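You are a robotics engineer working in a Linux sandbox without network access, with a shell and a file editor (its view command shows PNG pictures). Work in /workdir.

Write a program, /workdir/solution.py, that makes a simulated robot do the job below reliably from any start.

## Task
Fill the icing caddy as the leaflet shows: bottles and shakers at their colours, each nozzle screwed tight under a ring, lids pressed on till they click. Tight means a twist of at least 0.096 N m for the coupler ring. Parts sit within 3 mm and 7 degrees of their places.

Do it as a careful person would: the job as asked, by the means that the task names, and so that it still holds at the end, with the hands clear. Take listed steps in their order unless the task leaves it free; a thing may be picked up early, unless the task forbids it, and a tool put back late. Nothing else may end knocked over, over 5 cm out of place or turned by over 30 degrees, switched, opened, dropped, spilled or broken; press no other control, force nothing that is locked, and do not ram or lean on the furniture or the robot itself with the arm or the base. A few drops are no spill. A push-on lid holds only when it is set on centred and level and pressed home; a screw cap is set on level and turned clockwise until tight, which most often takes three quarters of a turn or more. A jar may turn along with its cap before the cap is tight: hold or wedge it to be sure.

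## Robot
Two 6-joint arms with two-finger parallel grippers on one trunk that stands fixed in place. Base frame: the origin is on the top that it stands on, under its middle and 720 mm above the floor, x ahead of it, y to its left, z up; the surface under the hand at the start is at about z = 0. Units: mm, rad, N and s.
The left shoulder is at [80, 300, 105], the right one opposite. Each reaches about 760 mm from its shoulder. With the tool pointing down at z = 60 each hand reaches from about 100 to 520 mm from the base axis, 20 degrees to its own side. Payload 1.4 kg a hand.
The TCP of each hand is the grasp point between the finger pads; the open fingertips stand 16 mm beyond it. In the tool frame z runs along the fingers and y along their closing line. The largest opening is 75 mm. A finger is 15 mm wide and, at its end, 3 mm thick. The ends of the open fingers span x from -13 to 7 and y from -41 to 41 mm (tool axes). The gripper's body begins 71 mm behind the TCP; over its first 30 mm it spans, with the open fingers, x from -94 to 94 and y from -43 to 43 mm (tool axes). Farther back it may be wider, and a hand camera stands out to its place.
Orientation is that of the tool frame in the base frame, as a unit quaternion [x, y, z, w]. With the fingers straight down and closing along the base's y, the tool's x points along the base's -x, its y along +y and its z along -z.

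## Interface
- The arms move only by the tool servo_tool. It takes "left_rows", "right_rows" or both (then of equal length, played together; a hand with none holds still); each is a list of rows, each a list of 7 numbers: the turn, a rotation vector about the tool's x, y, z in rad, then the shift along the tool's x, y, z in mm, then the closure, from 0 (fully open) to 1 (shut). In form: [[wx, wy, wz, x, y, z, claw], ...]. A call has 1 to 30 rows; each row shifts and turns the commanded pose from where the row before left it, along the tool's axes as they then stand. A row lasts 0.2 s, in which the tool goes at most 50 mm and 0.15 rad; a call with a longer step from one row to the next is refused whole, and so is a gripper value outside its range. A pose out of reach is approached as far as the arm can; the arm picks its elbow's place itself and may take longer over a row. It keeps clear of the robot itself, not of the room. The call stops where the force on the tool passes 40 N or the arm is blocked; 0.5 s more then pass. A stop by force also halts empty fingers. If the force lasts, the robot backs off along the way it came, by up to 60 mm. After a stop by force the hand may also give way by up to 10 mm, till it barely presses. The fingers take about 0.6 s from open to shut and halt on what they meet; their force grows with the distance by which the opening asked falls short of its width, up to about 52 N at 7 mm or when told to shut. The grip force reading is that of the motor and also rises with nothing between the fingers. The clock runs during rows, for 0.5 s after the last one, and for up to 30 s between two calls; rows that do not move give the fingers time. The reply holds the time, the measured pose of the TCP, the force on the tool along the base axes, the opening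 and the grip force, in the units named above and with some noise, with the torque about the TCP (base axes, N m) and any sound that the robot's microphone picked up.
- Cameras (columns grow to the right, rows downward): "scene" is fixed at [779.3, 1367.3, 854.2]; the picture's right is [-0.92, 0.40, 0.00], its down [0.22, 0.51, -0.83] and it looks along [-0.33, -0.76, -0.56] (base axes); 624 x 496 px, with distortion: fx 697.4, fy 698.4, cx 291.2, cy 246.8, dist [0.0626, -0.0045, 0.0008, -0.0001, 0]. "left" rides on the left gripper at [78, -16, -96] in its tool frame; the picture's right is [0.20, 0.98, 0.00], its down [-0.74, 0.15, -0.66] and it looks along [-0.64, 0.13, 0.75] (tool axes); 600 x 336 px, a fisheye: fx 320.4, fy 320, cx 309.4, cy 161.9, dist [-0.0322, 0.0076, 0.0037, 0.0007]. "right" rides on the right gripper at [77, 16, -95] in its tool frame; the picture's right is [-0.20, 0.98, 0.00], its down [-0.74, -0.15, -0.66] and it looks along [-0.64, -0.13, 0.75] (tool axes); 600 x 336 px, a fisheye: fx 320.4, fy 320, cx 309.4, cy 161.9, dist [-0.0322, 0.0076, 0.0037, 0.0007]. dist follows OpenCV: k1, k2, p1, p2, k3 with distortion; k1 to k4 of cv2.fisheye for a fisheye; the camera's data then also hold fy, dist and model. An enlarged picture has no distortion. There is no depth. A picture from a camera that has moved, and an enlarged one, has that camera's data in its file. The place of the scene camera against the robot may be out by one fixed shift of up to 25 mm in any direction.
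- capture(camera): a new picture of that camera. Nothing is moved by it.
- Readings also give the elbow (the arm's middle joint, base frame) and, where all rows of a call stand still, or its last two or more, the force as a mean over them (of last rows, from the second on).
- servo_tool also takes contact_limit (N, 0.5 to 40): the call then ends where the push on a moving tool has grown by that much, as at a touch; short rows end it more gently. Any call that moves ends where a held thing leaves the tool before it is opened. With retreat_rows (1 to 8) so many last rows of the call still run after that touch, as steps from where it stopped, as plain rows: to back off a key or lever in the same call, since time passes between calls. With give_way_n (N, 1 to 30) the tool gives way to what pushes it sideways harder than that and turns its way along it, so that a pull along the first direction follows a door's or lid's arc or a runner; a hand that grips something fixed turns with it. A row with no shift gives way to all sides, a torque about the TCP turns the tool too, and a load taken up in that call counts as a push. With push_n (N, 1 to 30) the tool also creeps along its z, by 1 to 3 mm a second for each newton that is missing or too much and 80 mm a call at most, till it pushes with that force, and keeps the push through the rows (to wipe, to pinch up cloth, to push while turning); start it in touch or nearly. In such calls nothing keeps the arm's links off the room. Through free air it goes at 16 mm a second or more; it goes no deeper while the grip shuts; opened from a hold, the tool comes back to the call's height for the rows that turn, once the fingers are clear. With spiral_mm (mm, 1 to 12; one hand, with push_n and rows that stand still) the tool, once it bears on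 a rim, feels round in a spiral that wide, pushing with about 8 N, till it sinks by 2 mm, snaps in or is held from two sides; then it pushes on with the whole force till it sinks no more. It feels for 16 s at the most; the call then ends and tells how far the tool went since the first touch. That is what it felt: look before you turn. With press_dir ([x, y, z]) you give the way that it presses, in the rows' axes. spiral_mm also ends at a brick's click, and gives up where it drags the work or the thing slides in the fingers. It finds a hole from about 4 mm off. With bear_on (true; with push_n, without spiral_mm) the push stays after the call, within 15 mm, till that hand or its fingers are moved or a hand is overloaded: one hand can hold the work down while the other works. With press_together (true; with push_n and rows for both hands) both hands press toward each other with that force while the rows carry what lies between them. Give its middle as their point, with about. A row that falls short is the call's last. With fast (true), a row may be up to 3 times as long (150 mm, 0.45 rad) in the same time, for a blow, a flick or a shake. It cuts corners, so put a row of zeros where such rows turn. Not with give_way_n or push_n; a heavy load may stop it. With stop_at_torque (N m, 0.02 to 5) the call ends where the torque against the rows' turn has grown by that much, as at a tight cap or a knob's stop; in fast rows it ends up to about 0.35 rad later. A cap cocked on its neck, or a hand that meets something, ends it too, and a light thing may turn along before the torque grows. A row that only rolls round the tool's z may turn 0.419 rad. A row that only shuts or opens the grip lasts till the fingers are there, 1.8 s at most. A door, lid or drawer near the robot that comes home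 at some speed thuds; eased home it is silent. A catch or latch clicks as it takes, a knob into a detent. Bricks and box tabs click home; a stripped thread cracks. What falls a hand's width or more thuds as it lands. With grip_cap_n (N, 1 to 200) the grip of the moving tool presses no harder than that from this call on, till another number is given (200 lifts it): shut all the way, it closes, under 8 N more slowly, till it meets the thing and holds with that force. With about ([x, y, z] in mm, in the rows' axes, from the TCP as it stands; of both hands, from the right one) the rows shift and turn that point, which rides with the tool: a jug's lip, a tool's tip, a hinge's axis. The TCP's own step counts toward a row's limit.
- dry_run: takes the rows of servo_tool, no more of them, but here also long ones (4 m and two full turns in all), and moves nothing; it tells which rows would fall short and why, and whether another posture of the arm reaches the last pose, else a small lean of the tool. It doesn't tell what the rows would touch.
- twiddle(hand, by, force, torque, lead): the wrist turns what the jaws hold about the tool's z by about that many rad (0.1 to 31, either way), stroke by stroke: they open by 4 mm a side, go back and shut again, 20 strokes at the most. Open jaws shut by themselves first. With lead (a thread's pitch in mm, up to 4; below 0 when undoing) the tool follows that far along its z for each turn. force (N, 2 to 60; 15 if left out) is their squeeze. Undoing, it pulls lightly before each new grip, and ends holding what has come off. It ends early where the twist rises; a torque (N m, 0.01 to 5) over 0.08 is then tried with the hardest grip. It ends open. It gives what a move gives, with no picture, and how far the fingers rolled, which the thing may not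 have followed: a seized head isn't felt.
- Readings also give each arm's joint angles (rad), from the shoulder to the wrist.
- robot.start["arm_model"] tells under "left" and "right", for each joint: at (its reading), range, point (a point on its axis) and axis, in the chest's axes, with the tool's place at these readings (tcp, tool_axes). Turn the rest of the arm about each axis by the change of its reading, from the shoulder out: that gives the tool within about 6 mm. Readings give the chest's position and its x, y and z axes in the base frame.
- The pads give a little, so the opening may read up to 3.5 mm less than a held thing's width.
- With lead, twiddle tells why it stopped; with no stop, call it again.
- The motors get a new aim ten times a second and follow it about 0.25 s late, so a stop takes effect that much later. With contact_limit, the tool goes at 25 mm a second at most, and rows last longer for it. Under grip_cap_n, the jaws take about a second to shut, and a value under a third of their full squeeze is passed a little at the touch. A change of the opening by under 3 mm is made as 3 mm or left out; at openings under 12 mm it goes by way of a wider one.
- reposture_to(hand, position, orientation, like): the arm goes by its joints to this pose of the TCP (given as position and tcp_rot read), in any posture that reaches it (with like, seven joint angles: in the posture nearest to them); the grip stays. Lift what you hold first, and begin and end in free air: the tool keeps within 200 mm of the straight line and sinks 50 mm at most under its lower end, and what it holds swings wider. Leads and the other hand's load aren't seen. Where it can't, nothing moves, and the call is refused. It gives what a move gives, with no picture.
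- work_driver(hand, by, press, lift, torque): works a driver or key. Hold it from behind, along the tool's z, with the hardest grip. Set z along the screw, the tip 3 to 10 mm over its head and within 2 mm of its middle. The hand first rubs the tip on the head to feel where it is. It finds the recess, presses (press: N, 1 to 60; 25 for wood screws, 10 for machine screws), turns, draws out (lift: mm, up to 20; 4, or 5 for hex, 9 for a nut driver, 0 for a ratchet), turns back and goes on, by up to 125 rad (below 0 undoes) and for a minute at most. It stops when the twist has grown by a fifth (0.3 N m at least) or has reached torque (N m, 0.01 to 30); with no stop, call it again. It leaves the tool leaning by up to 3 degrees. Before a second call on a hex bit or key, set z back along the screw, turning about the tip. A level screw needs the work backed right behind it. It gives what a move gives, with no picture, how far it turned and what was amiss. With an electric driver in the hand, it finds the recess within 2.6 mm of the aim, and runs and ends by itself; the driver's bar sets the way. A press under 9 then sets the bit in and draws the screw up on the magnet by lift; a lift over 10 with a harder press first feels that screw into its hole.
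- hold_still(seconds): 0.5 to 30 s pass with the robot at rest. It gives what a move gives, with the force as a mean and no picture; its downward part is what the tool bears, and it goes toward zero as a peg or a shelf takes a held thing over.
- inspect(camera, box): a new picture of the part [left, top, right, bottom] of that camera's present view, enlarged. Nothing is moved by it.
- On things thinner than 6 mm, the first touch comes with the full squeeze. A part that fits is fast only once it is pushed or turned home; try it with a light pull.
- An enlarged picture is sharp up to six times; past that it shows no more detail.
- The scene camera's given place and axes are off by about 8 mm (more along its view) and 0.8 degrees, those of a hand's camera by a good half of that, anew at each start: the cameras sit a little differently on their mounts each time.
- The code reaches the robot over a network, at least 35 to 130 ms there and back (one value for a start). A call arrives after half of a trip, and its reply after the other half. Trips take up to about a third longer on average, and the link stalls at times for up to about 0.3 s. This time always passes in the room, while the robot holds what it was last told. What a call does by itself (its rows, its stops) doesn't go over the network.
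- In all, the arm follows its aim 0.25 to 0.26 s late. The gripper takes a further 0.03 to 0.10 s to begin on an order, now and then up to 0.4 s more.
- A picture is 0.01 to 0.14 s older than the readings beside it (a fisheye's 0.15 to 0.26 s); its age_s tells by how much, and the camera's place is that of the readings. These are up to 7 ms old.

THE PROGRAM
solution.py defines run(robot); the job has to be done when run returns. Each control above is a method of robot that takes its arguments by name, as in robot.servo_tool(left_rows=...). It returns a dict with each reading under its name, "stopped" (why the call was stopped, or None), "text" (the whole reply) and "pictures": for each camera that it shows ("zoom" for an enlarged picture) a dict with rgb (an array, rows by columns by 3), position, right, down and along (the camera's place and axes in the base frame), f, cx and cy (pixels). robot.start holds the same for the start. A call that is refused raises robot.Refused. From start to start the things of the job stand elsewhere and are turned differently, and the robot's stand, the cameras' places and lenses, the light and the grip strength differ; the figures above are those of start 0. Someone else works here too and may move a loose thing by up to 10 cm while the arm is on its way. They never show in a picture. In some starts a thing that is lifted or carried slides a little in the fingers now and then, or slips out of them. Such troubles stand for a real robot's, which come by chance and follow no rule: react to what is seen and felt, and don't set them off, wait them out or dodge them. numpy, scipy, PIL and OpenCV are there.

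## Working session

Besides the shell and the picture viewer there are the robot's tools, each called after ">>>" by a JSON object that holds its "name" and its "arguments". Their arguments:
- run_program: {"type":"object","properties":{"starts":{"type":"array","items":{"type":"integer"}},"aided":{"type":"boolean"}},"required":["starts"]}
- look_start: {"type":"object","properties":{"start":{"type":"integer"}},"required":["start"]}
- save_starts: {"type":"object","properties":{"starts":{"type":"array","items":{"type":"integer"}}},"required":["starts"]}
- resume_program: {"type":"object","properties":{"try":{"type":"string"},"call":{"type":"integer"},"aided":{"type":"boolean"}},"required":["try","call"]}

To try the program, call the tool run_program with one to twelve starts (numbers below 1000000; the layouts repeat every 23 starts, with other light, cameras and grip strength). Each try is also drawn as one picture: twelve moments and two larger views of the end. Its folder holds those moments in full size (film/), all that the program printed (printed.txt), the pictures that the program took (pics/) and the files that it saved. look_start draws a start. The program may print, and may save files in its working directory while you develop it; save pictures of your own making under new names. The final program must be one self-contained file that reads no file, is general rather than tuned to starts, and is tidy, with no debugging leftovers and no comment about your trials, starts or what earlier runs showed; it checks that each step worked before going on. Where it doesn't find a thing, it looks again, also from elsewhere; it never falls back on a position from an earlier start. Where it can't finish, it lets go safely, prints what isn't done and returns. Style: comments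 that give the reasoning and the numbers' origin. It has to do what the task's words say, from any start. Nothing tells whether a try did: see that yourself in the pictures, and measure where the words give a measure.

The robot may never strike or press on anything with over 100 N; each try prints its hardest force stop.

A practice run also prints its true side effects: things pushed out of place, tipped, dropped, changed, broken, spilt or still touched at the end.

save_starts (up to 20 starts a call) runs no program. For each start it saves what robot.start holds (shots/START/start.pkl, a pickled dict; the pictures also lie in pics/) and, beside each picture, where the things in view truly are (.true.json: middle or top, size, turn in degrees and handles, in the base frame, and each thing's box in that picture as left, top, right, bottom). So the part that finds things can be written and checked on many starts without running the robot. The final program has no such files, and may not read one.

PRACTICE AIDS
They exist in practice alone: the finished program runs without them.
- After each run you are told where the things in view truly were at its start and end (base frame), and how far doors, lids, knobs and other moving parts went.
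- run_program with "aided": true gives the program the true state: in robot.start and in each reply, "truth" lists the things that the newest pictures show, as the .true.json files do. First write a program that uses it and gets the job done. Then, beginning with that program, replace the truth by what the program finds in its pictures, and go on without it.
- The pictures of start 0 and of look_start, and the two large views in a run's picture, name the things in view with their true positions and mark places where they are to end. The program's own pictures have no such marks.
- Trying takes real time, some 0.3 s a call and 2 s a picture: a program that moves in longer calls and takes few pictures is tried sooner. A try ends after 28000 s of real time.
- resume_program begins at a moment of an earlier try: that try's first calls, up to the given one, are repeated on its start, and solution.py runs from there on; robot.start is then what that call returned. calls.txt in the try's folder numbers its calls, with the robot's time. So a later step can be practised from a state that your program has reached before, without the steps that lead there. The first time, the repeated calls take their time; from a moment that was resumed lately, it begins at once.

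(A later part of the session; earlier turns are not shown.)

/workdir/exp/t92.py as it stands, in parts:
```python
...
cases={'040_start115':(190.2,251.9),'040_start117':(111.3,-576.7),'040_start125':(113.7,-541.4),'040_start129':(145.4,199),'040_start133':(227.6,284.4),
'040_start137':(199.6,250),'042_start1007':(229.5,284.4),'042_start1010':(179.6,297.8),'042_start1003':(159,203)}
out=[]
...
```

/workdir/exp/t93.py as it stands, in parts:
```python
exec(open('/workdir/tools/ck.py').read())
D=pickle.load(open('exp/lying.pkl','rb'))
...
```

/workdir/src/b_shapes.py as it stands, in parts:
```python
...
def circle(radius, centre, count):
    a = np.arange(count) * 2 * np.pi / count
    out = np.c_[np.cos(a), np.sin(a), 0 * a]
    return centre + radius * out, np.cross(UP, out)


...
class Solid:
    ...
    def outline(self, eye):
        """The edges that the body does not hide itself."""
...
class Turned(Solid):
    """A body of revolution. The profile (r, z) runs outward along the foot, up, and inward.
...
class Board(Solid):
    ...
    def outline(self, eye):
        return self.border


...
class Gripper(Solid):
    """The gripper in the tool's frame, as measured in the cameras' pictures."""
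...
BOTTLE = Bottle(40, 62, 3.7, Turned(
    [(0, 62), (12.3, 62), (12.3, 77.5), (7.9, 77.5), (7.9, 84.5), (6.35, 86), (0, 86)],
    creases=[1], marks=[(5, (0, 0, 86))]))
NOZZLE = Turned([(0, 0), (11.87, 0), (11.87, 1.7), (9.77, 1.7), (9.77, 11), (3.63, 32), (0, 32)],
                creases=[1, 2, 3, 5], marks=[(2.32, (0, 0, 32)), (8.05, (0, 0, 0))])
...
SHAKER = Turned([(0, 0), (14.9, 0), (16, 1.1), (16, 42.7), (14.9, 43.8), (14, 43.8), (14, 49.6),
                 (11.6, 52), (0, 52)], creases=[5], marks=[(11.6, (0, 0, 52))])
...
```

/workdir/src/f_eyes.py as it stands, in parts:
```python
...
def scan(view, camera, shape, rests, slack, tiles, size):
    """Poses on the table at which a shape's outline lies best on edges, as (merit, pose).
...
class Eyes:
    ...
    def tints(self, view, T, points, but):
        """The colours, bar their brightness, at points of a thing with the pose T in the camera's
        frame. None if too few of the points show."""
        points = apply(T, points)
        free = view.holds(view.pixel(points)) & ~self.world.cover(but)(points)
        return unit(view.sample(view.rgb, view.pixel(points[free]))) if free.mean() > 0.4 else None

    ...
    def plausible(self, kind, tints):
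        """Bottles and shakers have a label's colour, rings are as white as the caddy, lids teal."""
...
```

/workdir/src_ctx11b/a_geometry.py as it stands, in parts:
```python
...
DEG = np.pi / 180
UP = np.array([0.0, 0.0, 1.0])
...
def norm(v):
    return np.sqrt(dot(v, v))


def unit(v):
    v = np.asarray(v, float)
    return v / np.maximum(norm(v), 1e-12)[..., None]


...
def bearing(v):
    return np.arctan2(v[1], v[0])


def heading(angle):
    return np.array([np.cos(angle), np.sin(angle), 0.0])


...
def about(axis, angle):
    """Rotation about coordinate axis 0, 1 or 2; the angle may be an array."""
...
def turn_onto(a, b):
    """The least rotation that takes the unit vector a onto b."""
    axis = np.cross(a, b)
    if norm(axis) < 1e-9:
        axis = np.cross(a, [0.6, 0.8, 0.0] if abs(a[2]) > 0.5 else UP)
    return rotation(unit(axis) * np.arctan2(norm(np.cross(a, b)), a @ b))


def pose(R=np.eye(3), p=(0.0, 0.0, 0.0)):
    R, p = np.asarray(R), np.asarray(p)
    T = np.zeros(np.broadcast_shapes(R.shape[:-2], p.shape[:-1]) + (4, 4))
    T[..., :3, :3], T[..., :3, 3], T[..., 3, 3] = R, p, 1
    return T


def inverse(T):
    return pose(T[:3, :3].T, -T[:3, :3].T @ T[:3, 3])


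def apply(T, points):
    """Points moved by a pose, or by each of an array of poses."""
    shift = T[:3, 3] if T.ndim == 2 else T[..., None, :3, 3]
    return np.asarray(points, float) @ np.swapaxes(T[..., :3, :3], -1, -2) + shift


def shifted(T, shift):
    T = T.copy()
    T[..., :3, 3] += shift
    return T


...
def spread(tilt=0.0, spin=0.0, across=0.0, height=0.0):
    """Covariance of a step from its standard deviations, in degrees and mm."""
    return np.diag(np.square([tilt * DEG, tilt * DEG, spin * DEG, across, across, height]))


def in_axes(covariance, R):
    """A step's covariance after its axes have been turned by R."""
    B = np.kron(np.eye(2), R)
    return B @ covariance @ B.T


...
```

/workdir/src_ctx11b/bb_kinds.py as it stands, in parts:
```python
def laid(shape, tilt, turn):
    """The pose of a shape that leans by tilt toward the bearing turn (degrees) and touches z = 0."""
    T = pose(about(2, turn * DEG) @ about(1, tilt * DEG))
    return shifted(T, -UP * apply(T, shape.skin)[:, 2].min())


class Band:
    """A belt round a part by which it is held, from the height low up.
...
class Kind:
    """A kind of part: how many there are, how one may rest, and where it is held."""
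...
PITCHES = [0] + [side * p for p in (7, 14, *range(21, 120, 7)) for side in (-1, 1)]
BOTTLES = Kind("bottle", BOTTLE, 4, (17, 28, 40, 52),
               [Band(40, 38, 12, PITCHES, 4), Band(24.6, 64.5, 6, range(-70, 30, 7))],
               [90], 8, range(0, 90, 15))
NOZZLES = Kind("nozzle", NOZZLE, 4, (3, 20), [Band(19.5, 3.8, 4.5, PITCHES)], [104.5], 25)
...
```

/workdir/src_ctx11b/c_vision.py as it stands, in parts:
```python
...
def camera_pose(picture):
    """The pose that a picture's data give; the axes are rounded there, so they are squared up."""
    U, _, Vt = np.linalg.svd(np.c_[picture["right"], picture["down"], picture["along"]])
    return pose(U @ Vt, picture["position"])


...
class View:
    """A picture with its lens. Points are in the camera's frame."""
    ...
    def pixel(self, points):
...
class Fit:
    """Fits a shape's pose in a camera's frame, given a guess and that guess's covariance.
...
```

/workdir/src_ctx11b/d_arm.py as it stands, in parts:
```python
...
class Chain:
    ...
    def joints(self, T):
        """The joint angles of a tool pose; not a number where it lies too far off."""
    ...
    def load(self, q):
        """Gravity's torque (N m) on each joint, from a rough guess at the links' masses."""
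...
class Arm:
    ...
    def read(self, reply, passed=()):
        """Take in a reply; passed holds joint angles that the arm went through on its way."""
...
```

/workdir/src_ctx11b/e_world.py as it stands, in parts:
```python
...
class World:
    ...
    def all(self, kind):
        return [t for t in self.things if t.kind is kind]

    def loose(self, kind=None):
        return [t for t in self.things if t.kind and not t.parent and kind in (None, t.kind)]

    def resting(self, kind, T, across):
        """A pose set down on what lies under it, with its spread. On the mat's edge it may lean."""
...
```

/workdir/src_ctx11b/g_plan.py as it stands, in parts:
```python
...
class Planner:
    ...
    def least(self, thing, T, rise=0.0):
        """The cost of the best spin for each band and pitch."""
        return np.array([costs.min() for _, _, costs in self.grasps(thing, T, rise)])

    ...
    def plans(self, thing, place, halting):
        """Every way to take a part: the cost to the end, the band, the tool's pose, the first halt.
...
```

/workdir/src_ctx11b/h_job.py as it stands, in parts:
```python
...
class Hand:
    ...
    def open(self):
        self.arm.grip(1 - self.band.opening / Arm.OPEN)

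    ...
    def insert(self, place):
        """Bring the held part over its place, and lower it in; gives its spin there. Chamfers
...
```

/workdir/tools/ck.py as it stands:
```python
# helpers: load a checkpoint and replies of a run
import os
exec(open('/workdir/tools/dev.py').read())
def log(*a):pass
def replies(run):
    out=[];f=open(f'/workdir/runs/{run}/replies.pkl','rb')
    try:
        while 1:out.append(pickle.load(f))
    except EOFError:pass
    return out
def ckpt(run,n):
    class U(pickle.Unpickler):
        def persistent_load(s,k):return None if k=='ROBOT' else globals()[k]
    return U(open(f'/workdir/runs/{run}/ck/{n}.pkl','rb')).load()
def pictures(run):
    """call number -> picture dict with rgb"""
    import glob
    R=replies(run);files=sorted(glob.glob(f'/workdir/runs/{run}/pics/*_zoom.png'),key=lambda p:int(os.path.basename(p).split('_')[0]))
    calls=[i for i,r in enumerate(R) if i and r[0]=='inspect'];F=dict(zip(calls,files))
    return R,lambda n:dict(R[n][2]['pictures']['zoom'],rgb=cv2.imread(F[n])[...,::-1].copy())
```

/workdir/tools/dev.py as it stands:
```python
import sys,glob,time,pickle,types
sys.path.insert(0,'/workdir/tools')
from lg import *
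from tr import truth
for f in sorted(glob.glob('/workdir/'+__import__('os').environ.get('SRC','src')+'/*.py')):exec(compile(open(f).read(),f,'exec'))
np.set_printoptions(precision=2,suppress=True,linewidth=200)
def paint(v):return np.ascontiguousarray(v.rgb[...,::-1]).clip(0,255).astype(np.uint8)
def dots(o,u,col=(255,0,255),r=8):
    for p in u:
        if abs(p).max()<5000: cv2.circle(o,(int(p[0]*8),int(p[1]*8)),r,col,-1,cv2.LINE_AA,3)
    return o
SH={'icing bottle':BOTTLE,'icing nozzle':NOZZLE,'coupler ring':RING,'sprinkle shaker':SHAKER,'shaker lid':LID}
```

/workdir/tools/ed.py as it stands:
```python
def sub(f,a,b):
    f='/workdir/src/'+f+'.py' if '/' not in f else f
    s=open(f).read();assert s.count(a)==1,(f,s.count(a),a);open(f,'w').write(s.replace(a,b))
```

```bash
cd /workdir && cat src/d_arm.py src/ee_room.py
```

```text
# ---------------------------------------------------------------------------------------------
# The arm: its links, and moves that allow for the friction of its joints
# ---------------------------------------------------------------------------------------------
def tool_pose(reply, side):
    return pose(Rotation.from_quat(reply[side + "_tcp_rot"]).as_matrix(), reply[side + "_position"])


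class Chain:
    """An arm's links, as robot.start["arm_model"] gives them. Joints: swing, shoulder, elbow,
    wrist pitch, wrist yaw and roll, counted alike on both arms. Arrays of poses are taken too."""

    SHOULDER, UPPER, FORE, WRIST = 20.0, 264.03, 252.22, 74.02
    CROOK = 0.24  # the forearm's line lies off the elbow's zero by this angle
    TCP = np.array([44.0, 0.0, 166.28])  # from the wrist's centre, so off the roll axis
    LOW = np.array([-2.5, -1.535, CROOK + 0.2, -1.535, -1.535, -2.059])
    HIGH = np.array([2.5, 2.059, 3.054, 1.535, 1.535, 2.059])

    def __init__(self, side):
        self.base = np.array([60.0, 300.0 if side == "left" else -300.0, 105.0])
        self.tilt = np.eye(3)  # of the whole arm

    def links(self, q):
        """The shoulder, the elbow, the wrist's two joints, and the tool's pose."""
        q = np.moveaxis(q, -1, 0)
        swing, pitch = self.tilt @ about(2, q[0]), q[1] + q[2] + q[3]
        points = [self.base + self.SHOULDER * swing[..., 0]]
        for length, angle in ((self.UPPER, q[1]), (self.FORE, q[1] + q[2] - self.CROOK),
                              (self.WRIST, pitch)):
            points.append(points[-1] + length * (swing @ about(1, angle))[..., 2])
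        R = swing @ about(1, pitch) @ about(0, q[4]) @ about(2, q[5])
        return *points, pose(R, points[-1] + R @ self.TCP)

    def tool(self, q):
        return self.links(q)[-1]

    def joints(self, T):
        """The joint angles of a tool pose; not a number where it lies too far off."""
        wrist = (T[..., :3, 3] - T[..., :3, :3] @ self.TCP - self.base) @ self.tilt
        swing = np.arctan2(wrist[..., 1], wrist[..., 0])
        M = about(2, -swing) @ self.tilt.T @ T[..., :3, :3]
        pitch = np.arctan2(M[..., 0, 2], M[..., 2, 2]) % (2 * np.pi)
        out = norm(wrist[..., :2]) - self.SHOULDER - self.WRIST * np.sin(pitch)
        shoulder, elbow = self.fold(out, wrist[..., 2] - self.WRIST * np.cos(pitch))
        return np.stack([swing, shoulder, elbow, pitch - shoulder - elbow,
                         -np.arcsin(np.clip(M[..., 1, 2], -1, 1)),
                         np.arctan2(M[..., 1, 0], M[..., 1, 1])], -1)

    def fold(self, out, up):
        """The shoulder's and elbow's angles that bring the forearm's end so far from the shoulder."""
        cosine = (out ** 2 + up ** 2 - self.UPPER ** 2 - self.FORE ** 2) / (2 * self.UPPER * self.FORE)
        bend = np.arccos(np.where(np.abs(cosine) < 1, cosine, np.nan))
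        offset = np.arctan2(self.FORE * np.sin(bend), self.UPPER + self.FORE * np.cos(bend))
        return np.arctan2(out, up) - offset, bend + self.CROOK

    def raised(self, q, lift, outward):
        """Postures with the wrist moved up and outward, and the hand's pitch kept."""
        swing, shoulder, elbow, pitch, yaw, roll = np.moveaxis(q, -1, 0)
        fore, pitch = shoulder + elbow - self.CROOK, shoulder + elbow + pitch
        up = self.UPPER * np.cos(shoulder) + self.FORE * np.cos(fore) + lift
        out = self.UPPER * np.sin(shoulder) + self.FORE * np.sin(fore) + outward
        farthest = np.sqrt(np.maximum((self.UPPER + self.FORE - 0.5) ** 2 - up ** 2, 0))
        shoulder, elbow = self.fold(np.minimum(out, farthest), up)
        return np.stack(
            np.broadcast_arrays(swing, shoulder, elbow, pitch - shoulder - elbow, yaw, roll), -1)

    def leeways(self, q):
        """The angle from each joint to the nearer end of its range."""
        return np.minimum(q - self.LOW, self.HIGH - q)

    def axes(self, q):
        """Each joint's axis, and a point on it."""
        shoulder, elbow, pitch, yaw, T = self.links(q)
        across = (self.tilt @ about(2, q[..., 0]))[..., 1]
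        axes = (self.tilt @ UP, across, across, across,
                np.cross(across, unit(yaw - pitch)), T[..., :3, 2])
        points = self.base, shoulder, elbow, pitch, yaw, yaw
        return [np.stack(np.broadcast_arrays(*vectors), -2) for vectors in (axes, points)]

    def motion(self, q):
        """The tool's step for a turn of each joint, as columns."""
        axes, points = self.axes(q)
        shifts = np.cross(axes, self.tool(q)[..., None, :3, 3] - points)
        return np.swapaxes(np.concatenate([axes, shifts], -1), -1, -2)

    def nudges(self, q):
        """The joints' turns for a mm's shift of the tool along each axis, as columns. They are
        damped least squares in metres, so they stay finite with the arm stretched out."""
        J = self.motion(q) * np.repeat([1, 1e-3], 3)[:, None]
        back = np.swapaxes(J, -1, -2)
        return np.linalg.solve(back @ J + 1e-4 * np.eye(6), back[..., 3:]) * 1e-3

    def load(self, q):
        """Gravity's torque (N m) on each joint, from a rough guess at the links' masses."""
        axes, points = self.axes(q)
        masses = ((1, 1.5, points[1:3].mean(0)), (2, 1.0, points[2:4].mean(0)), (3, 0.9, points[4]),
                  (5, 0.5, apply(self.tool(q), [-40, 0, -95])))
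        return sum((np.arange(6) <= last) * (np.cross(at - points, -9.81e-3 * kg * UP) * axes).sum(1)
                   for last, kg, at in masses)


class Arm:
    """Moves an arm so that its motors come to the angles asked.

    The motors stand off the angles that are read and commanded by a nudge, which moves the tool
    by one fixed shift (up to 25 mm) in every posture. The world's filter finds that shift.

    Friction holds a joint until the command leads it by a lag of 7 to 25 mrad, which is 4 to
    8 mm at the tool. So the command is led by that lag, the way that the joint is to move. What
    is amiss with the lag, and an offset that is alike both ways, are learnt from where moves end.
    """

    OPEN = 75.0
    STRIDE, TURN = 48.0, 0.145  # just under the most that a row may shift and turn
    BACKLASH = np.array([0.3, 0.3, 0.3, 0.5, 0.5, 1.2]) * DEG  # travel that takes up the play
    STIFFNESS = np.array([80, 80, 80, 10, 10, 10])  # N m per rad, from the force readings
    # From commands and readings: the bare lag, and the lag and offset for each N m of load.
    LAG, LOAD_LAG, LOAD_OFFSET = np.array([[7.4, 6.5, 17.6, 13.8, 16.2, 13.4], [0, 2.1, 0, 5.8, 0, 0],
                                           [0, -0.6, -0.5, -4.5, 0, 0]]) * 1e-3

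    def __init__(self, robot, side):
        self.robot, self.side, self.chain = robot, side, Chain(side)
        self.closure, self.play, self.on_move = 0.0, np.zeros(6), None
        self.lag, self.offset, self.shift, self.clicks = self.LAG, np.zeros(6), np.zeros(3), 0
        self.reading = self.chain.joints(tool_pose(robot.start, side))
        self.read(robot.start)
        self.command, self.adrift = self.tool, False

    @property
    def q(self):
        """The motors' angles."""
        return self.reading + self.chain.nudges(self.reading) @ self.shift

    def reading_at(self, q):
        """What is read with the motors at these angles."""
        chain, reading = self.chain, q
        for _ in range(7):
            reading = q - chain.nudges(np.clip(reading, chain.LOW, chain.HIGH)) @ self.shift
        return reading

    def command_for(self, q):
        """The tool pose to ask for that brings the motors to these angles, or as near as may be."""
        return self.chain.tool(
            np.clip(self.reading_at(q), self.chain.LOW + 0.004, self.chain.HIGH - 0.004))

    def read(self, reply, passed=()):
        """Take in a reply; passed holds joint angles that the arm went through on its way."""
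        self.reply = reply
        self.clicks += any(sound in str(reply.get("heard")) for sound in ("snap", "click"))
        self.opening = reply[self.side + "_opening"]
        self.tool = tool_pose(reply, self.side)
        before, play = self.q, self.play
        self.reading = self.chain.joints(self.tool)
        steps = np.diff([before, *passed, self.q], axis=0)
        for step in steps:
            self.play = np.clip(self.play + 2 * step / self.BACKLASH, -1, 1)
        if self.on_move:
            self.on_move(np.abs(steps).sum(), np.abs(self.play - play))

    def row(self, step, closure):
        """A step of the command, in the tool's own axes."""
        back = self.command[:3, :3].T
        return np.r_[back @ step[:3], back @ step[3:], closure].tolist()

    def clear_of_itself(self, q, opening):
        """Whether the robot lets the arm take this posture so near its own body."""
        row = self.row(step_between(self.command, self.command_for(q)), 1 - opening / self.OPEN)
        return "no clear posture" not in self.robot.dry_run(**{self.side + "_rows": [row]})["text"]

    def send(self, commands, passed=(), **options):
        """Command these joint angles row by row. False if the robot stopped short."""
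        rows = []
        if self.adrift:
            self.take_over()
        for T in self.command_for(np.array(commands)):
            step = step_between(self.command, T)
            count = int(max(norm(step[3:]) / self.STRIDE, norm(step[:3]) / self.TURN)) + 1
            for _ in range(count):
                rows.append(self.row(step / count, self.closure))
                self.command = stepped(self.command, step / count)
        for i in range(0, len(rows), 30):
            reply = self.robot.servo_tool(**{self.side + "_rows": rows[i:i + 30]}, **options)
            if reply["stopped"]:
                break
        self.read(reply, () if reply["stopped"] else passed)
        self.adrift |= bool(reply["stopped"])
        return not reply["stopped"]

    def take_over(self):
        """Rows count from the robot's last command. Once the robot has moved by itself that is
        not known, so it is set anew, to where the tool stands."""
        self.command = self.tool
        with contextlib.suppress(self.robot.Refused):
            self.read(self.robot.reposture_to(
                hand=self.side, position=self.tool[:3, 3].tolist(),
                orientation=Rotation.from_matrix(self.tool[:3, :3]).as_quat().tolist(),
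                like=self.reply[self.side + "_joint angles"]))
            self.adrift = False

    def timed(self, path, pace):
        """Joint angles a row apart along a path, easing in and out; pace is a share of full speed."""
        path = np.concatenate([np.linspace(a, b, 6, endpoint=False) for a, b in zip(path, path[1:])]
                              + [path[-1:]])
        T = self.chain.tool(path)
        turns = Rotation.from_matrix(T[1:, :3, :3] @ T[:-1, :3, :3].transpose(0, 2, 1)).magnitude()
        turns = np.maximum(turns, np.abs(np.diff(path, axis=0)).max(1))  # a joint goes no faster
        rows = np.maximum(norm(np.diff(T[:, :3, 3], axis=0)) / self.STRIDE, turns / self.TURN)
        rows = np.r_[0, np.cumsum(rows + 1e-9)] / (0.92 * pace)
        k = np.arange(int(rows[-1]) + 3)
        speed = np.minimum(np.minimum((k + 1) / 2, (k[::-1] + 0.5) / 3), 1)
        at = np.cumsum(speed) / speed.sum() * rows[-1]
        return np.stack([np.interp(at, rows, joint) for joint in path.T], 1)

    def follow(self, *legs, learn=True, **options):
        """Go along legs, each a path of joint angles and a pace, with a halt after each."""
        here, rows = self.q, []
        for path, pace in legs:
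            rows.append(self.timed(np.vstack([here, path]), pace))
            here = rows[-1][-1]
        ways = []
        for start, leg in zip([self.q] + [leg[-1] for leg in rows], rows):
            # A joint that has next to no way to go is left in the middle of its friction.
            ways.append(np.sign(np.diff(np.vstack([start, leg]), axis=0))
                        * (np.ptp(np.vstack([start, leg]), axis=0) > 1e-3))
        rows, ways, load = np.vstack(rows), np.vstack(ways), self.chain.load(here)
        commands = (rows + self.offset + self.LOAD_OFFSET * load
                    + (self.lag + self.LOAD_LAG * np.abs(load)) * ways)
        # The soft arm sways on for about a second, and for two with its elbow nearly straight.
        rest = [commands[-1]] * (8 if here[2] < 0.9 else 3)
        arrived = self.send(np.vstack([commands, *rest]), rows[:-1], **options)
        miss = step_between(self.chain.tool(self.q), self.chain.tool(here))
        if arrived and learn and (norm(miss[3:]) > 25 or norm(miss[:3]) > 0.12):  # twice friction's lag
            arrived, self.adrift = False, True
        if arrived and learn:
            short = np.clip(here - self.q, -0.02, 0.02) * np.abs(ways[-1])
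            self.offset += 0.4 * short
            self.lag = np.clip(self.lag + 0.15 * short * ways[-1], self.LAG - 0.007, self.LAG + 0.01)
        return arrived

    def push(self, force):
        """Command each joint as far past where it stands as it takes to exert this force (N)."""
        q = self.q
        turn = self.chain.motion(q)[3:].T @ force / 1000 / self.STIFFNESS
        return self.send([q + self.offset + self.LOAD_OFFSET * self.chain.load(q) + turn] * 3)

    def grip(self, closure, **options):
        self.closure = closure
        row = {self.side + "_rows": [[0.0] * 6 + [float(closure)]]}
        self.read(self.robot.servo_tool(**row, **options))
# ---------------------------------------------------------------------------------------------
# Keeping clear: distances from the arm to all else, and routes. Joint angles are true ones here.
# ---------------------------------------------------------------------------------------------
class Room:
    LIFTS = np.array([0, 12, 25, 40, 57, 76, 98, 122, 150, 180, 215])
    SIDES = np.array([-120, -90, -60, -30, 0, 30, 60])
    ALONG = np.arange(-600, 601, 5)  # places along the mat's back edge

    def __init__(self, world, start):
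        self.world, self.chain = world, world.chain
        self.unknown = 180.0  # below this height something may stand unseen
        self.paper = np.zeros(len(self.ALONG))  # votes for and against the leaflet at each place
        side = "right" if world.arm.side == "left" else "left"
        idle, base = Chain(side), self.chain.base
        *joints, tool = idle.links(idle.joints(tool_pose(start, side)))
        joints += [tool[:3, 3]]
        # Rods as their ends and radius: the mast with its foot, this arm's column, the idle arm.
        self.rods = [(UP * -40, UP * 25, 47), (UP * 25, UP * 70, 38),
                     (UP * 70, np.array([-165, 0, 600]), 22),
                     (base - UP * 105, base, 36), (base - UP * 10, base, 52)]
        self.rods += [(a, b, 100) for a, b in zip(joints, joints[1:])]

    def free(self, points, but=()):
        """The distance from points to the nearest part or the caddy."""
        world = self.world
        return np.min([t.shape.distance(apply(inverse(world.pose(t)), points)) for t in world.things
                       if t not in but and t is not world.mat], 0)

    def behind(self, points):
        """The distance from points to the leaflet on its stand, or to the counter beyond it.

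        The leaflet is 420 wide and 270 high, and leans back by 28 degrees from 20 mm behind the
        mat. It is taken to fill every stretch that suits the votes, and all till it has been seen.
        """
        x, y, z = np.moveaxis(apply(inverse(self.world.mat.local), points), -1, 0)
        merit = np.convolve(np.sign(self.paper), np.ones(85), "same")
        middles = self.ALONG[(merit > merit.max() - 2.5) | (merit.max() < 20)]
        front = (MAT.half[1] + 12 - y) * np.cos(25 * DEG) + z * np.sin(25 * DEG)
        aside = np.maximum(middles[0] - x, x - middles[-1]) - 215
        return np.maximum(np.clip(aside, front, front + 180), z - 290)

    def gaps(self, q, balls, but=()):
        """For each posture, the least gap to the table or mat, and to everything else.

        The balls ride with the tool. The farther one is from the TCP, the less sure its place.
        """
        world = self.world
        shoulder, elbow, pitch, yaw, T = self.chain.links(q)
        motor = np.cross(unit(yaw - pitch), about(2, q[:, 0])[..., 1])  # the yaw motor stands out
        links = [(elbow + pitch) / 2, (elbow + 3 * pitch) / 4, pitch, yaw, yaw + 62 * motor]
        hand = apply(T, balls[:, :3])
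        points = np.concatenate([hand, np.stack(links, 1)], 1)
        radii = np.r_[balls[:, 3] + 0.04 * np.maximum(norm(balls[:, :3]) - 40, 0), 40, 40, 55, 45, 42]
        below, beside = points[..., 2] - self.unknown, np.full(points.shape[:2], 200.0)
        if world.mat:
            on_mat = apply(inverse(world.mat.local), points)
            # The mat is taken as 8 mm larger all round, as its edges are not known any better.
            below = np.minimum(below, box_distance(on_mat - UP * MAT.half, MAT.half + [8, 8, 0]))
            beside = self.behind(points)
        solids = [(t.shape, world.pose(t)) for t in world.things
                  if t not in but and t is not world.mat and t is not world.held]
        for shape, at in solids + [(PLATE, pose(p=self.chain.base * [1, 1, 0]))]:
            near = norm(points - apply(at, UP * shape.height / 2)) < shape.size + radii + 40
            beside[near] = np.minimum(beside[near], shape.distance(apply(inverse(at), points[near])))
        for a, b, radius in self.rods:
            near = segment_distance(T[:, :3, 3], a, b) < radius + 300
            beside[near] = np.minimum(beside[near], segment_distance(points[near], a, b) - radius)
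        own = segment_distance(hand, shoulder[:, None], elbow[:, None]) - 30 - balls[:, 3]
        return (below - radii).min(1), np.minimum((beside - radii).min(1), own.min(1))

    def cramp(self, q):
        """How far the hand is inside the space that the robot keeps free round the arm's column,
        the upper arm and the trunk. These three distances match dry_run to about 15 mm."""
        shoulder, elbow, *_, T = self.chain.links(q)
        foot = self.chain.base * [1, 1, 0]
        back, lens, body = np.moveaxis(apply(T, [[-44, 0, -40], [80, 0, -130], [0, 0, -70]]), -2, 0)
        return np.max([135 - segment_distance(back, foot, self.chain.base),
                       60 - segment_distance(lens, shoulder, elbow),
                       126 - segment_distance(body, 0 * foot, foot)], 0)

    def route(self, start, goal, balls, headroom):
        """A path between two postures and its least gap. It is the straight one, with the wrist
        lifted and moved in or out where that keeps it clear and some headroom over the table."""
        probes = apply(self.chain.tool(np.linspace(start, goal, 9)), [[0, 0, 30], [90, 0, -100]])
        count = int(norm(np.diff(probes, axis=0)).sum(0).max() / 24) + 3
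        straight = np.linspace(start, goal, count)[:, None, None]
        grid = self.chain.raised(straight, self.LIFTS[:, None], self.SIDES)
        # Where the wrist cannot bend down that far, the hand leans outward.
        grid[..., 3] -= np.clip(0.04 - self.world.leeways(grid)[..., 3], 0,
                                np.maximum(grid[..., 3] - straight[..., 3], 0))
        able = self.world.leeway(grid) > min(self.world.leeway(straight).min() - 0.01, 0.02)
        below, beside = np.full((2,) + able.shape, -50.0)
        below[able], beside[able] = self.gaps(grid[able], balls)
        gap = np.minimum(below, beside)
        cost = (1 + self.LIFTS[:, None] / 100 + np.abs(self.SIDES) / 100
                + np.maximum(headroom - below, 0) / 10 + np.exp(np.minimum(22 - gap, 50) / 3))
        cost[able] += np.exp(np.minimum(self.cramp(grid[able]) + 10, 40) / 6)
        first, last = ((i, 0, list(self.SIDES).index(0)) for i in (0, count - 1))
        total = np.full(cost.shape, np.inf)
        for _ in range(count + 2 * len(self.LIFTS) + len(self.SIDES)):
            total = cost + minimum_filter(total, 3)
            total[last] = 0
        cells = [first]
        while cells[-1] != last:
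            corner = np.maximum(np.array(cells[-1]) - 1, 0)
            around = total[tuple(slice(a, b + 2) for a, b in zip(corner, cells[-1]))]
            cells.append(tuple(corner + np.unravel_index(around.argmin(), around.shape)))
        cells = tuple(np.transpose(cells))
        path = gaussian_filter1d(grid[cells], 0.8, axis=0, mode="nearest")
        return np.vstack([path[1:-1], goal]), gap[cells][1:].min()
```

```bash
cd /workdir && export OPENBLAS_NUM_THREADS=1 && ls runs/041_start1007/pics | tail -4; cat > exp/t95.py <<'EOF'
import glob,json,os,cv2,numpy as np,sys
run=sys.argv[1];pt=np.array(eval(sys.argv[2]));t0=float(sys.argv[3]);t1=float(sys.argv[4])
calls=[l.split() for l in open(f'runs/{run}/calls.txt')];ins=[c for c in calls if c[3]=='inspect']
files=sorted(glob.glob(f'runs/{run}/pics/*_zoom.png'),key=lambda p:int(os.path.basename(p).split('_')[0]))
print(len(ins),len(files));tiles=[]
for c,f in zip(ins,files):
    if t0<float(c[1])<t1:
        p=json.load(open(f[:-4]+'.json'));d=pt-p['position'];z=d@p['along'];u=np.array([d@p['right'],d@p['down']])/z*p['f']+[p['cx'],p['cy']]
        if z>0 and (u>-300).all() and (u<900).all() and np.linalg.norm(d)<420:
            t=cv2.resize(cv2.imread(f),(230,230),interpolation=cv2.INTER_AREA);cv2.putText(t,'%s %ss d%d'%(c[0],c[1],z),(2,12),0,.45,(255,255,255));tiles.append(t)
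print(len(tiles))
while len(tiles)%6:tiles.append(tiles[0]*0)
cv2.imwrite('v/a.png',np.vstack([np.hstack(tiles[i:i+6]) for i in range(0,min(len(tiles),30),6)]))
EOF
python3 exp/t95.py 041_start1007 "(578,680,16)" 1600 1900
```

```text
997_zoom.json
997_zoom.png
999_zoom.json
999_zoom.png
301 301
10
```

View /workdir/v/a.png

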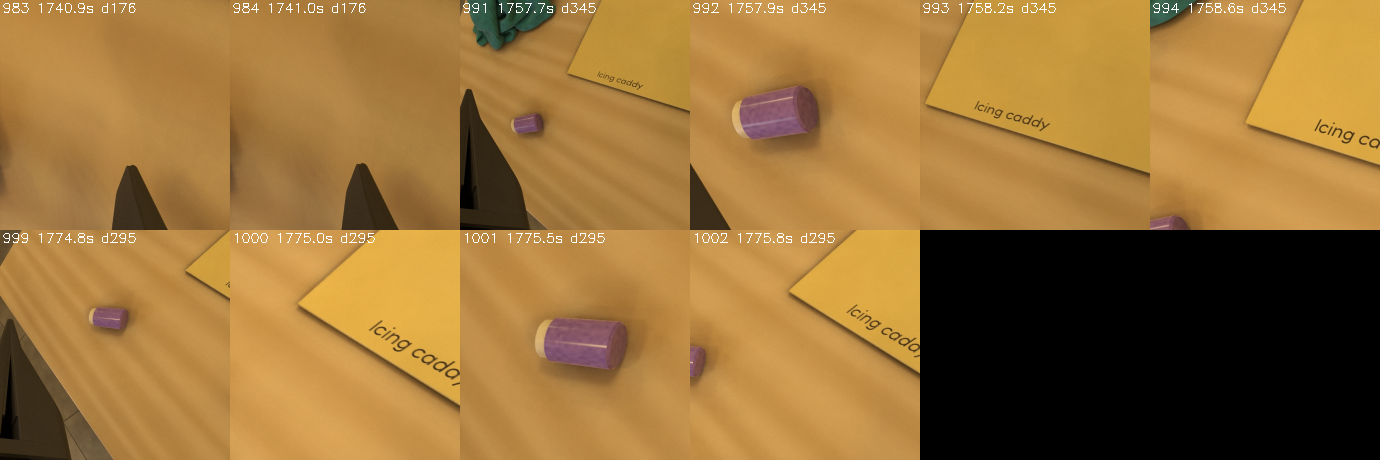

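```bash
cd /workdir && export OPENBLAS_NUM_THREADS=1 && python3 - <<'EOF'
import sys;sys.path.insert(0,'/workdir/tools')
from ed import sub
sub('bb_kinds','''class Band:
    """A belt round a part by which it is held, from the height low up.

    tools holds the tool's poses in the part's frame, by pitch and by spin about the part's axis.
    At a pitch of 0 the fingers point along that axis; at a positive one the camera is uppermost.
    """

    def __init__(self, width, low, bite, pitches, spins=24):
        self.width, self.pitches = width, np.array(pitches) * DEG
        self.opening = width + 12  # 6 mm a side is three times the arm's usual miss
        # The axis crosses the pads bite mm behind their ends, which are 12.6 mm wide.
        middle = low + np.maximum(bite * np.cos(self.pitches), 0) + 6.3 * np.abs(np.sin(self.pitches))
        R = about(1, np.pi + self.pitches)
''','''class Band:
    """A belt round a part by which it is held, from the height low up; with ends, its foot and top.

    tools holds the tool's poses in the part's frame, by pitch and by spin about the part's axis.
    At a pitch of 0 the fingers point along that axis; at a positive one the camera is uppermost.
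    """

    def __init__(self, width, low, bite, pitches, spins=24, ends=False):
        self.width, self.pitches, self.ends = width, np.array(pitches) * DEG, ends
        self.opening = width + 12  # 6 mm a side is three times the arm's usual miss
        # The axis crosses the pads bite mm behind their ends, which are 12.6 mm wide.
        middle = low + np.maximum(bite * np.cos(self.pitches), 0) + 6.3 * np.abs(np.sin(self.pitches))
        R = about(1, np.pi + self.pitches)
        if ends:
            middle, R = np.full_like(middle, width / 2), about(0, self.pitches)
''')
sub('bb_kinds','''SHAKERS = Kind("shaker", SHAKER, 3, (8, 16, 24, 52), [Band(32, 26, 6, PITCHES)], [90], 8)
''','''# A shaker that lies far off can only be had with the tool leaning outward, however it points.
SHAKERS = Kind("shaker", SHAKER, 3, (8, 16, 24, 52),
               [Band(32, 26, 6, PITCHES + [126, -126, 133, -133, 140, -140]),
                Band(52, 0, 3, [90, -90], 72, ends=True)], [90], 8)
''')
sub('h_job','''        pad = apply(inverse(held), UP * (Gripper.TIP - 5))[2] * UP
        R = turn_onto(held[:3, 2], unit(held[:3, 2] * [1, 0, 1])) @ held[:3, :3]
''','''        pad, keep = apply(inverse(held), UP * (Gripper.TIP - 5))[2] * UP, [1, 0, 1]
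        if band.ends:
            pad, keep = UP * band.width / 2, [0, 1, 0]
        R = turn_onto(held[:3, 2], unit(held[:3, 2] * keep)) @ held[:3, :3]
''')
EOF
cat > exp/t94.py <<'EOF'
exec(open('/workdir/tools/ck.py').read())
import sys
j=ckpt('042_start1007',1094);W=j.world
th=W.loose(SHAKERS)[0];print(th.local[:3,3],bearing(th.local[:3,2])/DEG,W.chain.base)
place=[p for p in j.places if p.kind is SHAKERS and not p.done][0]
def put(mid,turn,tilt=90,shape=SHAKER):
    T=laid(shape,tilt,turn);th.local=shifted(T,np.r_[mid,0]-apply(T,UP*shape.height/2)*[1,1,0])
def test(*a):
    put(*a);return np.min(j.planner.least(th,th.local))
print(test((583,737),142),min([p[0] for p in j.planner.plans(th,place,True)],default=np.inf))
b=40*DEG
for r in (600,620,640,660,680,700,720,740):
    print(r,np.array([test(W.chain.base[:2]+r*heading(b)[:2],40+a) for a in range(0,181,15)]).round(),test(W.chain.base[:2]+r*heading(b)[:2],0,0).round())
th.kind=BOTTLES;th.shape=BOTTLE
for r in (600,640,660,680,700,720,740,760):
    print(r,np.array([test(W.chain.base[:2]+r*heading(b)[:2],40+a,90,BOTTLE) for a in range(0,181,15)]).round(),np.array([test(W.chain.base[:2]+r*heading(b)[:2],40+a,0,BOTTLE) for a in (0,22,45)]).round())
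EOF
timeout 560 python3 exp/t94.py
```

```text
[596.3  625.58  16.13] 135.89931763285506 [ 60. 300. 105.]
inf inf
600 [1. 1. 1. 2. 1. 1. 1. 1. 1. 2. 1. 1. 1.] 1.0
620 [1. 2. 2. 3. 2. 1. 1. 1. 2. 3. 2. 1. 1.] 1.0
640 [2. 3. 3. 4. 4. 2. 2. 2. 4. 4. 2. 2. 2.] 2.0
660 [ 4.  4.  4. inf inf  4.  4.  4. inf  6.  5.  2.  2.] 2.0
680 [inf  4. inf inf inf inf inf inf inf inf  6.  6. inf] 3.0
700 [inf inf inf inf inf inf inf inf inf inf inf inf inf] inf
720 [inf inf inf inf inf inf inf inf inf inf inf inf inf] inf
740 [inf inf inf inf inf inf inf inf inf inf inf inf inf] inf
600 [inf inf inf inf inf  7.  4.  3.  2.  2.  1.  1.  1.] [1. 1. 1.]
640 [inf inf inf inf inf inf  7.  4.  3. inf  2.  2.  2.] [2. 2. 2.]
660 [inf inf inf inf inf inf  8.  7.  4. inf inf  2.  2.] [2. 2. 2.]
680 [inf inf inf inf inf inf inf  7.  4. inf inf inf inf] [2. 2. 2.]
700 [inf inf inf inf inf inf inf  8.  8. inf inf inf inf] [3. 3. 3.]
720 [inf inf inf inf inf inf inf inf  8. inf inf inf inf] [3. 3. 3.]
740 [inf inf inf inf inf inf inf inf inf inf inf inf inf] [inf inf inf]
760 [inf inf inf inf inf inf inf inf inf inf inf inf inf] [inf inf inf]
```

```bash
cd /workdir && for r in runs/03[2-9]_* runs/04[02]_*; do [ -f $r/log.txt ] && grep -E "PLAN|no longer where|found " $r/log.txt | grep -B1 -A1 "no longer where" | sed -E 's/ q \[.*//; s/\[[^]]*\]$//' | cut -c1-75 | tr '\n' '|' | sed "s|^|${r#runs/} |; s/$/\n/" ; done | cut -c1-260 | head -40; grep -l "no longer" runs/041*/printed.txt; ls -d runs/03[2-9]_* runs/04* | wc -l
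```

```text
032_start19 142 PLAN nozzle of the pink bottle 2.5 at [ 169.3 -585.3    6. ] lean 0 w 1|145 TROUBLE a nozzle is no longer where it was|153 found nozzle [ 221.3 -543.4   22. ] 0 0.69 |
032_start2 224 PLAN nozzle of the blue bottle 3.3 at [ 141.3 -469.1    3.2] lean 18 w |227 TROUBLE a nozzle is no longer where it was|234 found nozzle [  41.3 -489.4   16. ] 0 0.67 |
033_start49 773 PLAN purple shaker 12.2 at [635.  559.3   5.8] lean 0 w 32|776 TROUBLE a shaker is no longer where it was|786 found shaker [640.9 478.4  32. ] 0 0.78 |
033_start55 790 PLAN purple shaker 11.0 at [498.6 651.   -0. ] lean 0 w 32|793 TROUBLE a shaker is no longer where it was|800 found shaker [575.2 715.7  26. ] 0 0.76 |
033_start59 64 PLAN pink bottle 9.2 at [584.3 415.    6.3] lean 0 w 24.6|67 TROUBLE a bottle is no longer where it was|109 found bottle [507.6  74.4  24.3] 91 0.76 |
033_start64 372 PLAN blue bottle 13.7 at [657.6 619.9  19.1] lean 87 w 40|376 TROUBLE a bottle is no longer where it was|573 TROUBLE no bottle is to be found within reach|
033_start67 890 PLAN purple shaker 5.0 at [422.4 676.1  -0. ] lean 0 w 32|893 TROUBLE a shaker is no longer where it was|904 found shaker [431.9 580.5  26. ] 0 0.80 |
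038_start69 919 PLAN red shaker 3.7 at [437.1 373.3   6. ] lean 0 w 32|923 TROUBLE a shaker is no longer where it was|930 found shaker [534.2 395.4  32. ] 0 0.76 |
038_start73 305 PLAN nozzle of the orange bottle 16.5 at [132.1 334.2   0. ] lean 0 w 1|308 TROUBLE a nozzle is no longer where it was|316 found nozzle [164.9 424.2  16. ] 0 0.74 |--|1189 PLAN green bottle 12.1 at [112.9 589.2  20. ] lean 90 w 24.6|1193 TROUBL
038_start79 214 PLAN nozzle of the pink bottle 2.9 at [  71.1 -549.6   -0. ] lean 0 w 1|218 TROUBLE a nozzle is no longer where it was|228 found nozzle [ 108.2 -602.7   16. ] 0 0.76 |
038_start91 893 PLAN ring of the blue bottle 2.7 at [147.4 -11.6   5.6] lean 12 w 34.1|896 TROUBLE a ring is no longer where it was|906 found ring [149.4 -10.3  10.5] 1 0.62 |
040_start116 699 PLAN brown shaker 3.7 at [444.2 393.8   6. ] lean 0 w 32|703 TROUBLE a shaker is no longer where it was|710 found shaker [501.2 405.   32. ] 0 0.78 |
042_start1007 342 PLAN nozzle of the green bottle 3.5 at [397.8 423.8  -0. ] lean 0 w 19.|345 TROUBLE a nozzle is no longer where it was|353 found nozzle [455.1 495.   16. ] 0 0.73 |
runs/041_start1004/printed.txt
runs/041_start1005/printed.txt
runs/041_start1007/printed.txt
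77
```

```bash
cd /workdir && export OPENBLAS_NUM_THREADS=1 && cat runs/041_start1010/printed.txt; tail -1 runs/041_start1010/calls.txt; sed -i 's/(u>-300).all() and (u<900).all()/(u>0).all() and (u<600).all() and p["f"]\/z>2.5/' exp/t95.py; python3 exp/t95.py 041_start1010 "(296,317,14)" 500 1500
```

```text
a bottle slipped out of the fingers
a nozzle slipped out of the fingers
no nozzle is to be found within reach
no nozzle is to be found within reach
Not done: nozzle of the orange bottle, ring of the orange bottle
1361 2362.7 s servo_tool
665 665
38
```

View /workdir/v/a.png

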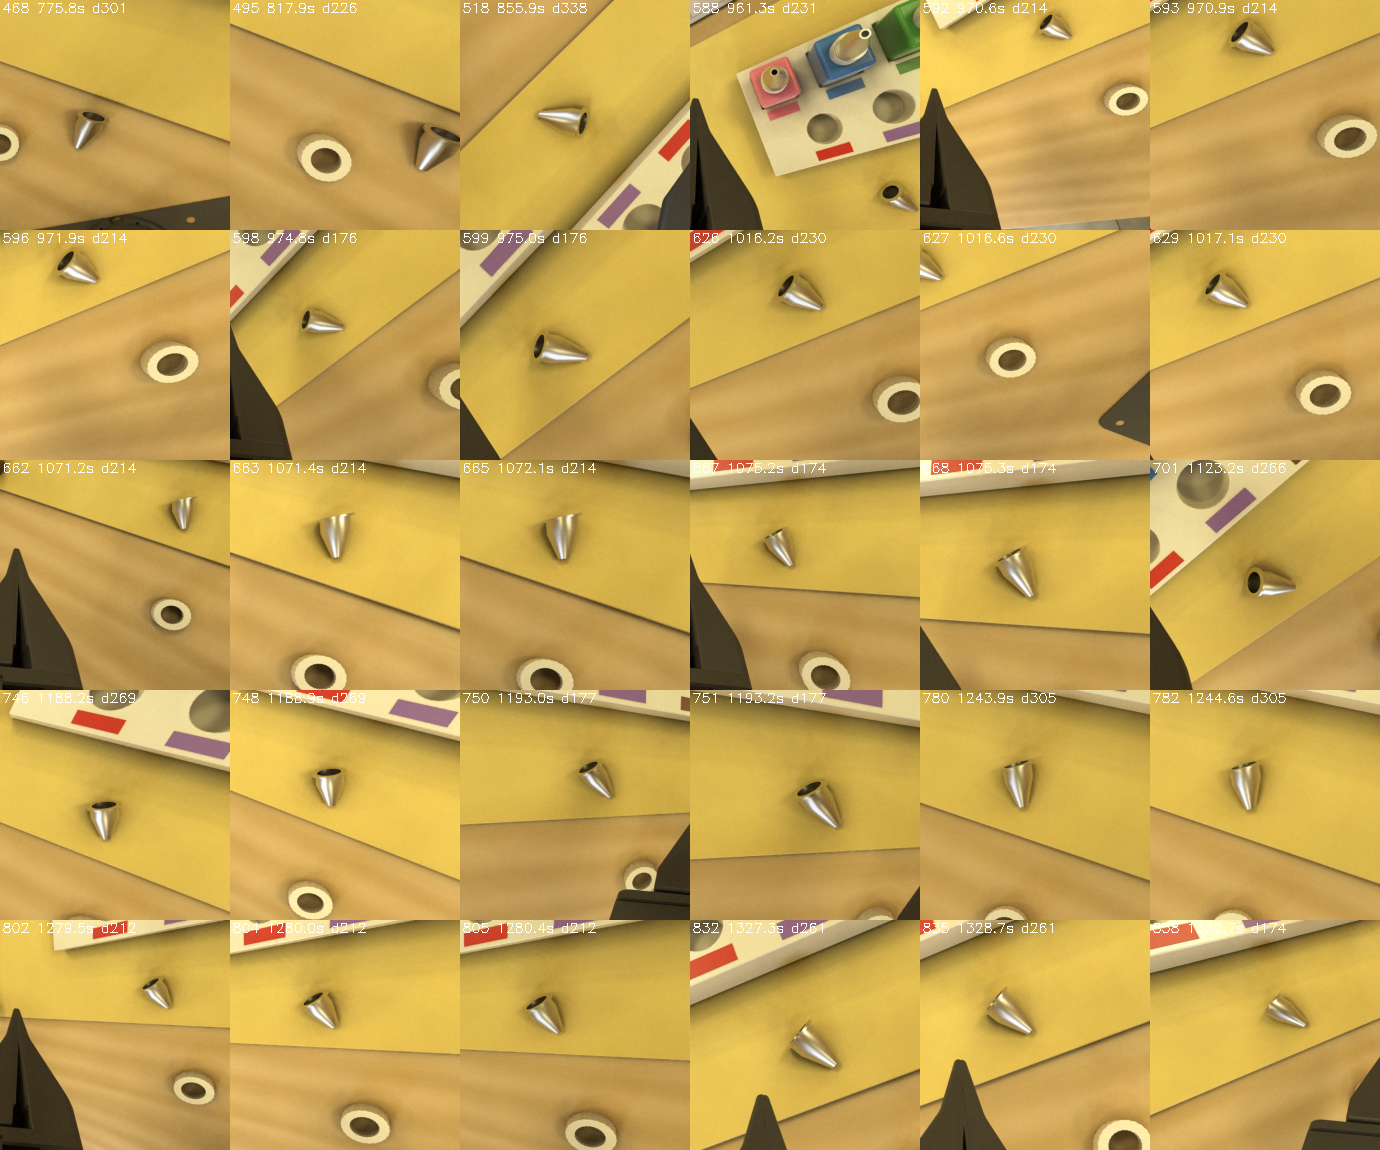

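```bash
cd /workdir && export OPENBLAS_NUM_THREADS=1 && cat > exp/t96.py <<'EOF'
exec(open('/workdir/tools/ck.py').read())
import json
run='041_start1010';j=ckpt('042_start1010',414);W=j.world;E=j.eyes
calls=[l.split() for l in open(f'runs/{run}/calls.txt')];ins=[c for c in calls if c[3]=='inspect']
files=sorted(glob.glob(f'runs/{run}/pics/*_zoom.png'),key=lambda p:int(os.path.basename(p).split('_')[0]))
prof=[(0, 0), (11.87, 0), (11.87, 1.7), (9.77, 1.7), (9.77, 11), (3.63, 32), (0, 32)]
N1=Turned(prof,creases=[1, 2, 3, 5], marks=[(2.32, (0, 0, 32))])
mark=np.array([296.,317,14]);D=[];tiles=[]
for c,f in zip(ins,files):
    if int(c[0])<510:continue
    p=json.load(open(f[:-4]+'.json'))
    W.arm.reading=W.arm.chain.joints(camera_pose(p)@inverse(W.given_mount));cam=W.pose(W.camera)
    at=apply(inverse(cam),mark);u=at[:2]/at[2]*p['f']+[p['cx'],p['cy']];res=p['f']/at[2]
    if not(at[2]>50 and (u>20*res).all() and (u<600-20*res).all() and res>2.7):continue
    p['rgb']=cv2.imread(f)[...,::-1].copy();D.append((run,int(c[0]),p,cam,mark,False))
    co=View(p,.45);size=int(1.7*NOZZLE.size*co.f[0]/at[2]);row=[];v=View(p)
    for S in (N1,NOZZLE):
        best=scan(co,cam,S,NOZZLES.fallen[0],2+size//100,[co.pixel(at)],size)[:2]
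        fits=[Fit(v,S,inverse(cam)@W.resting(NOZZLES,T,2)[0],in_axes(W.resting(NOZZLES,T,2)[1]+spread(.5,0,0,3),cam[:3,:3].T),None,2) for m,T in best]
        ft=max(fits,key=lambda f:f.score);row+=[best[0][0],ft.score]
    t=E.tints(v,ft.pose,NOZZLES.paint,W.things)
    print(c[0],'%.1f'%res,int(np.arccos(unit(inverse(ft.pose)[:3,3])[2])/DEG),np.array(row),int(bearing((cam@ft.pose)[:3,2])/DEG),np.median(t,0),E.plausible(NOZZLES,t),np.median(t,0)/E.white)
    if int(c[0]) in(599,663,668,751,780,835):
        u=v.pixel(apply(ft.pose,UP*14));h=30*res;s=200/h;M=np.float32([[s,0,200-u[0]*s],[0,s,200-u[1]*s]])
        t=cv2.warpAffine(p['rgb'],M,(400,400),flags=cv2.INTER_CUBIC)[...,::-1].copy();e=cv2.warpAffine((v.sure*255).astype(np.uint8),M,(400,400))[...,None].repeat(3,2)
        for q in v.pixel(ft.outline(ft.pose)[0]):
            for o in (t,e):cv2.circle(o,tuple(((q-u)*s+200).astype(int)),1,(255,0,255),-1)
        tiles+=[t,e]
pickle.dump(D,open('exp/lying2.pkl','wb'))
while len(tiles)%4:tiles.append(tiles[0]*0)
cv2.imwrite('v/a.png',np.vstack([np.hstack(tiles[i:i+4]) for i in range(0,len(tiles),4)]))
EOF
timeout 560 python3 exp/t96.py
```

```text
518 3.5 105 [0.51 0.25 0.54 0.42] 166 [0.65 0.59 0.47] True [0.97 0.97 1.08]
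593 3.2 112 [0.44 0.36 0.48 0.48] 167 [0.67 0.59 0.43] True [1.01 0.97 1.  ]
596 3.1 112 [0.42 0.35 0.46 0.49] 166 [0.67 0.59 0.43] True [1.01 0.97 0.99]
598 2.9 108 [0.45 0.23 0.5  0.43] 166 [0.67 0.59 0.43] True [1.01 0.97 1.01]
599 3.8 108 [0.43 0.33 0.5  0.47] 166 [0.67 0.59 0.43] True [1.01 0.97 1.  ]
626 3.5 108 [0.48 0.41 0.54 0.52] 166 [0.66 0.59 0.44] True [1.   0.96 1.01]
629 3.3 108 [0.48 0.42 0.54 0.52] 166 [0.66 0.59 0.44] True [1.   0.96 1.02]
663 3.2 88 [0.51 0.39 0.51 0.4 ] 167 [0.65 0.6  0.46] True [0.98 0.98 1.08]
665 3.3 88 [0.5 0.4 0.5 0.4] 166 [0.65 0.6  0.47] True [0.98 0.98 1.08]
667 2.9 96 [0.48 0.27 0.5  0.32] 166 [0.65 0.59 0.46] True [0.98 0.97 1.06]
668 3.7 96 [0.48 0.25 0.51 0.33] 166 [0.65 0.59 0.46] True [0.97 0.97 1.07]
701 3.4 121 [0.58 0.4  0.61 0.53] 166 [0.73 0.59 0.35] True [1.1  0.97 0.8 ]
746 2.9 110 [0.44 0.39 0.51 0.51] 167 [0.66 0.59 0.44] True [0.99 0.97 1.03]
748 2.9 110 [0.44 0.41 0.51 0.52] 167 [0.66 0.59 0.44] True [1.   0.96 1.02]
750 2.9 107 [0.43 0.25 0.47 0.43] 166 [0.68 0.58 0.42] True [1.02 0.95 0.97]
751 3.7 107 [0.43 0.32 0.49 0.44] 166 [0.68 0.59 0.42] True [1.02 0.96 0.98]
780 3.4 97 [0.49 0.37 0.53 0.46] 167 [0.66 0.59 0.44] True [0.99 0.97 1.03]
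782 3.5 97 [0.49 0.4  0.53 0.49] 167 [0.66 0.6  0.45] True [0.99 0.97 1.03]
804 2.9 106 [0.48 0.23 0.5  0.38] 167 [0.68 0.59 0.41] True [1.02 0.97 0.96]
805 3.0 106 [0.47 0.23 0.5  0.39] 167 [0.68 0.6  0.41] True [1.02 0.97 0.96]
832 3.9 93 [0.44 0.29 0.46 0.36] 166 [0.65 0.6  0.46] True [0.98 0.98 1.08]
835 3.8 93 [0.48 0.33 0.5  0.38] 166 [0.65 0.6  0.47] True [0.98 0.98 1.08]
838 2.9 92 [0.42 0.34 0.43 0.33] 166 [0.67 0.59 0.42] True [1.01 0.97 0.98]
839 4.0 92 [0.38 0.4  0.41 0.44] 166 [0.68 0.59 0.42] True [1.02 0.97 0.98]
858 3.5 114 [0.51 0.46 0.56 0.57] 167 [0.66 0.59 0.45] True [1.   0.96 1.04]
859 3.6 114 [0.52 0.52 0.56 0.6 ] 167 [0.66 0.59 0.45] True [1.   0.96 1.04]
862 2.9 108 [0.43 0.3  0.47 0.41] 166 [0.66 0.59 0.44] True [1.   0.96 1.01]
863 4.0 108 [0.41 0.39 0.47 0.49] 166 [0.66 0.59 0.43] True [1.   0.97 1.01]
881 3.4 106 [0.44 0.32 0.48 0.44] 166 [0.65 0.59 0.45] True [0.98 0.96 1.05]
884 3.5 106 [0.45 0.33 0.5  0.45] 166 [0.66 0.59 0.45] True [0.99 0.96 1.05]
```

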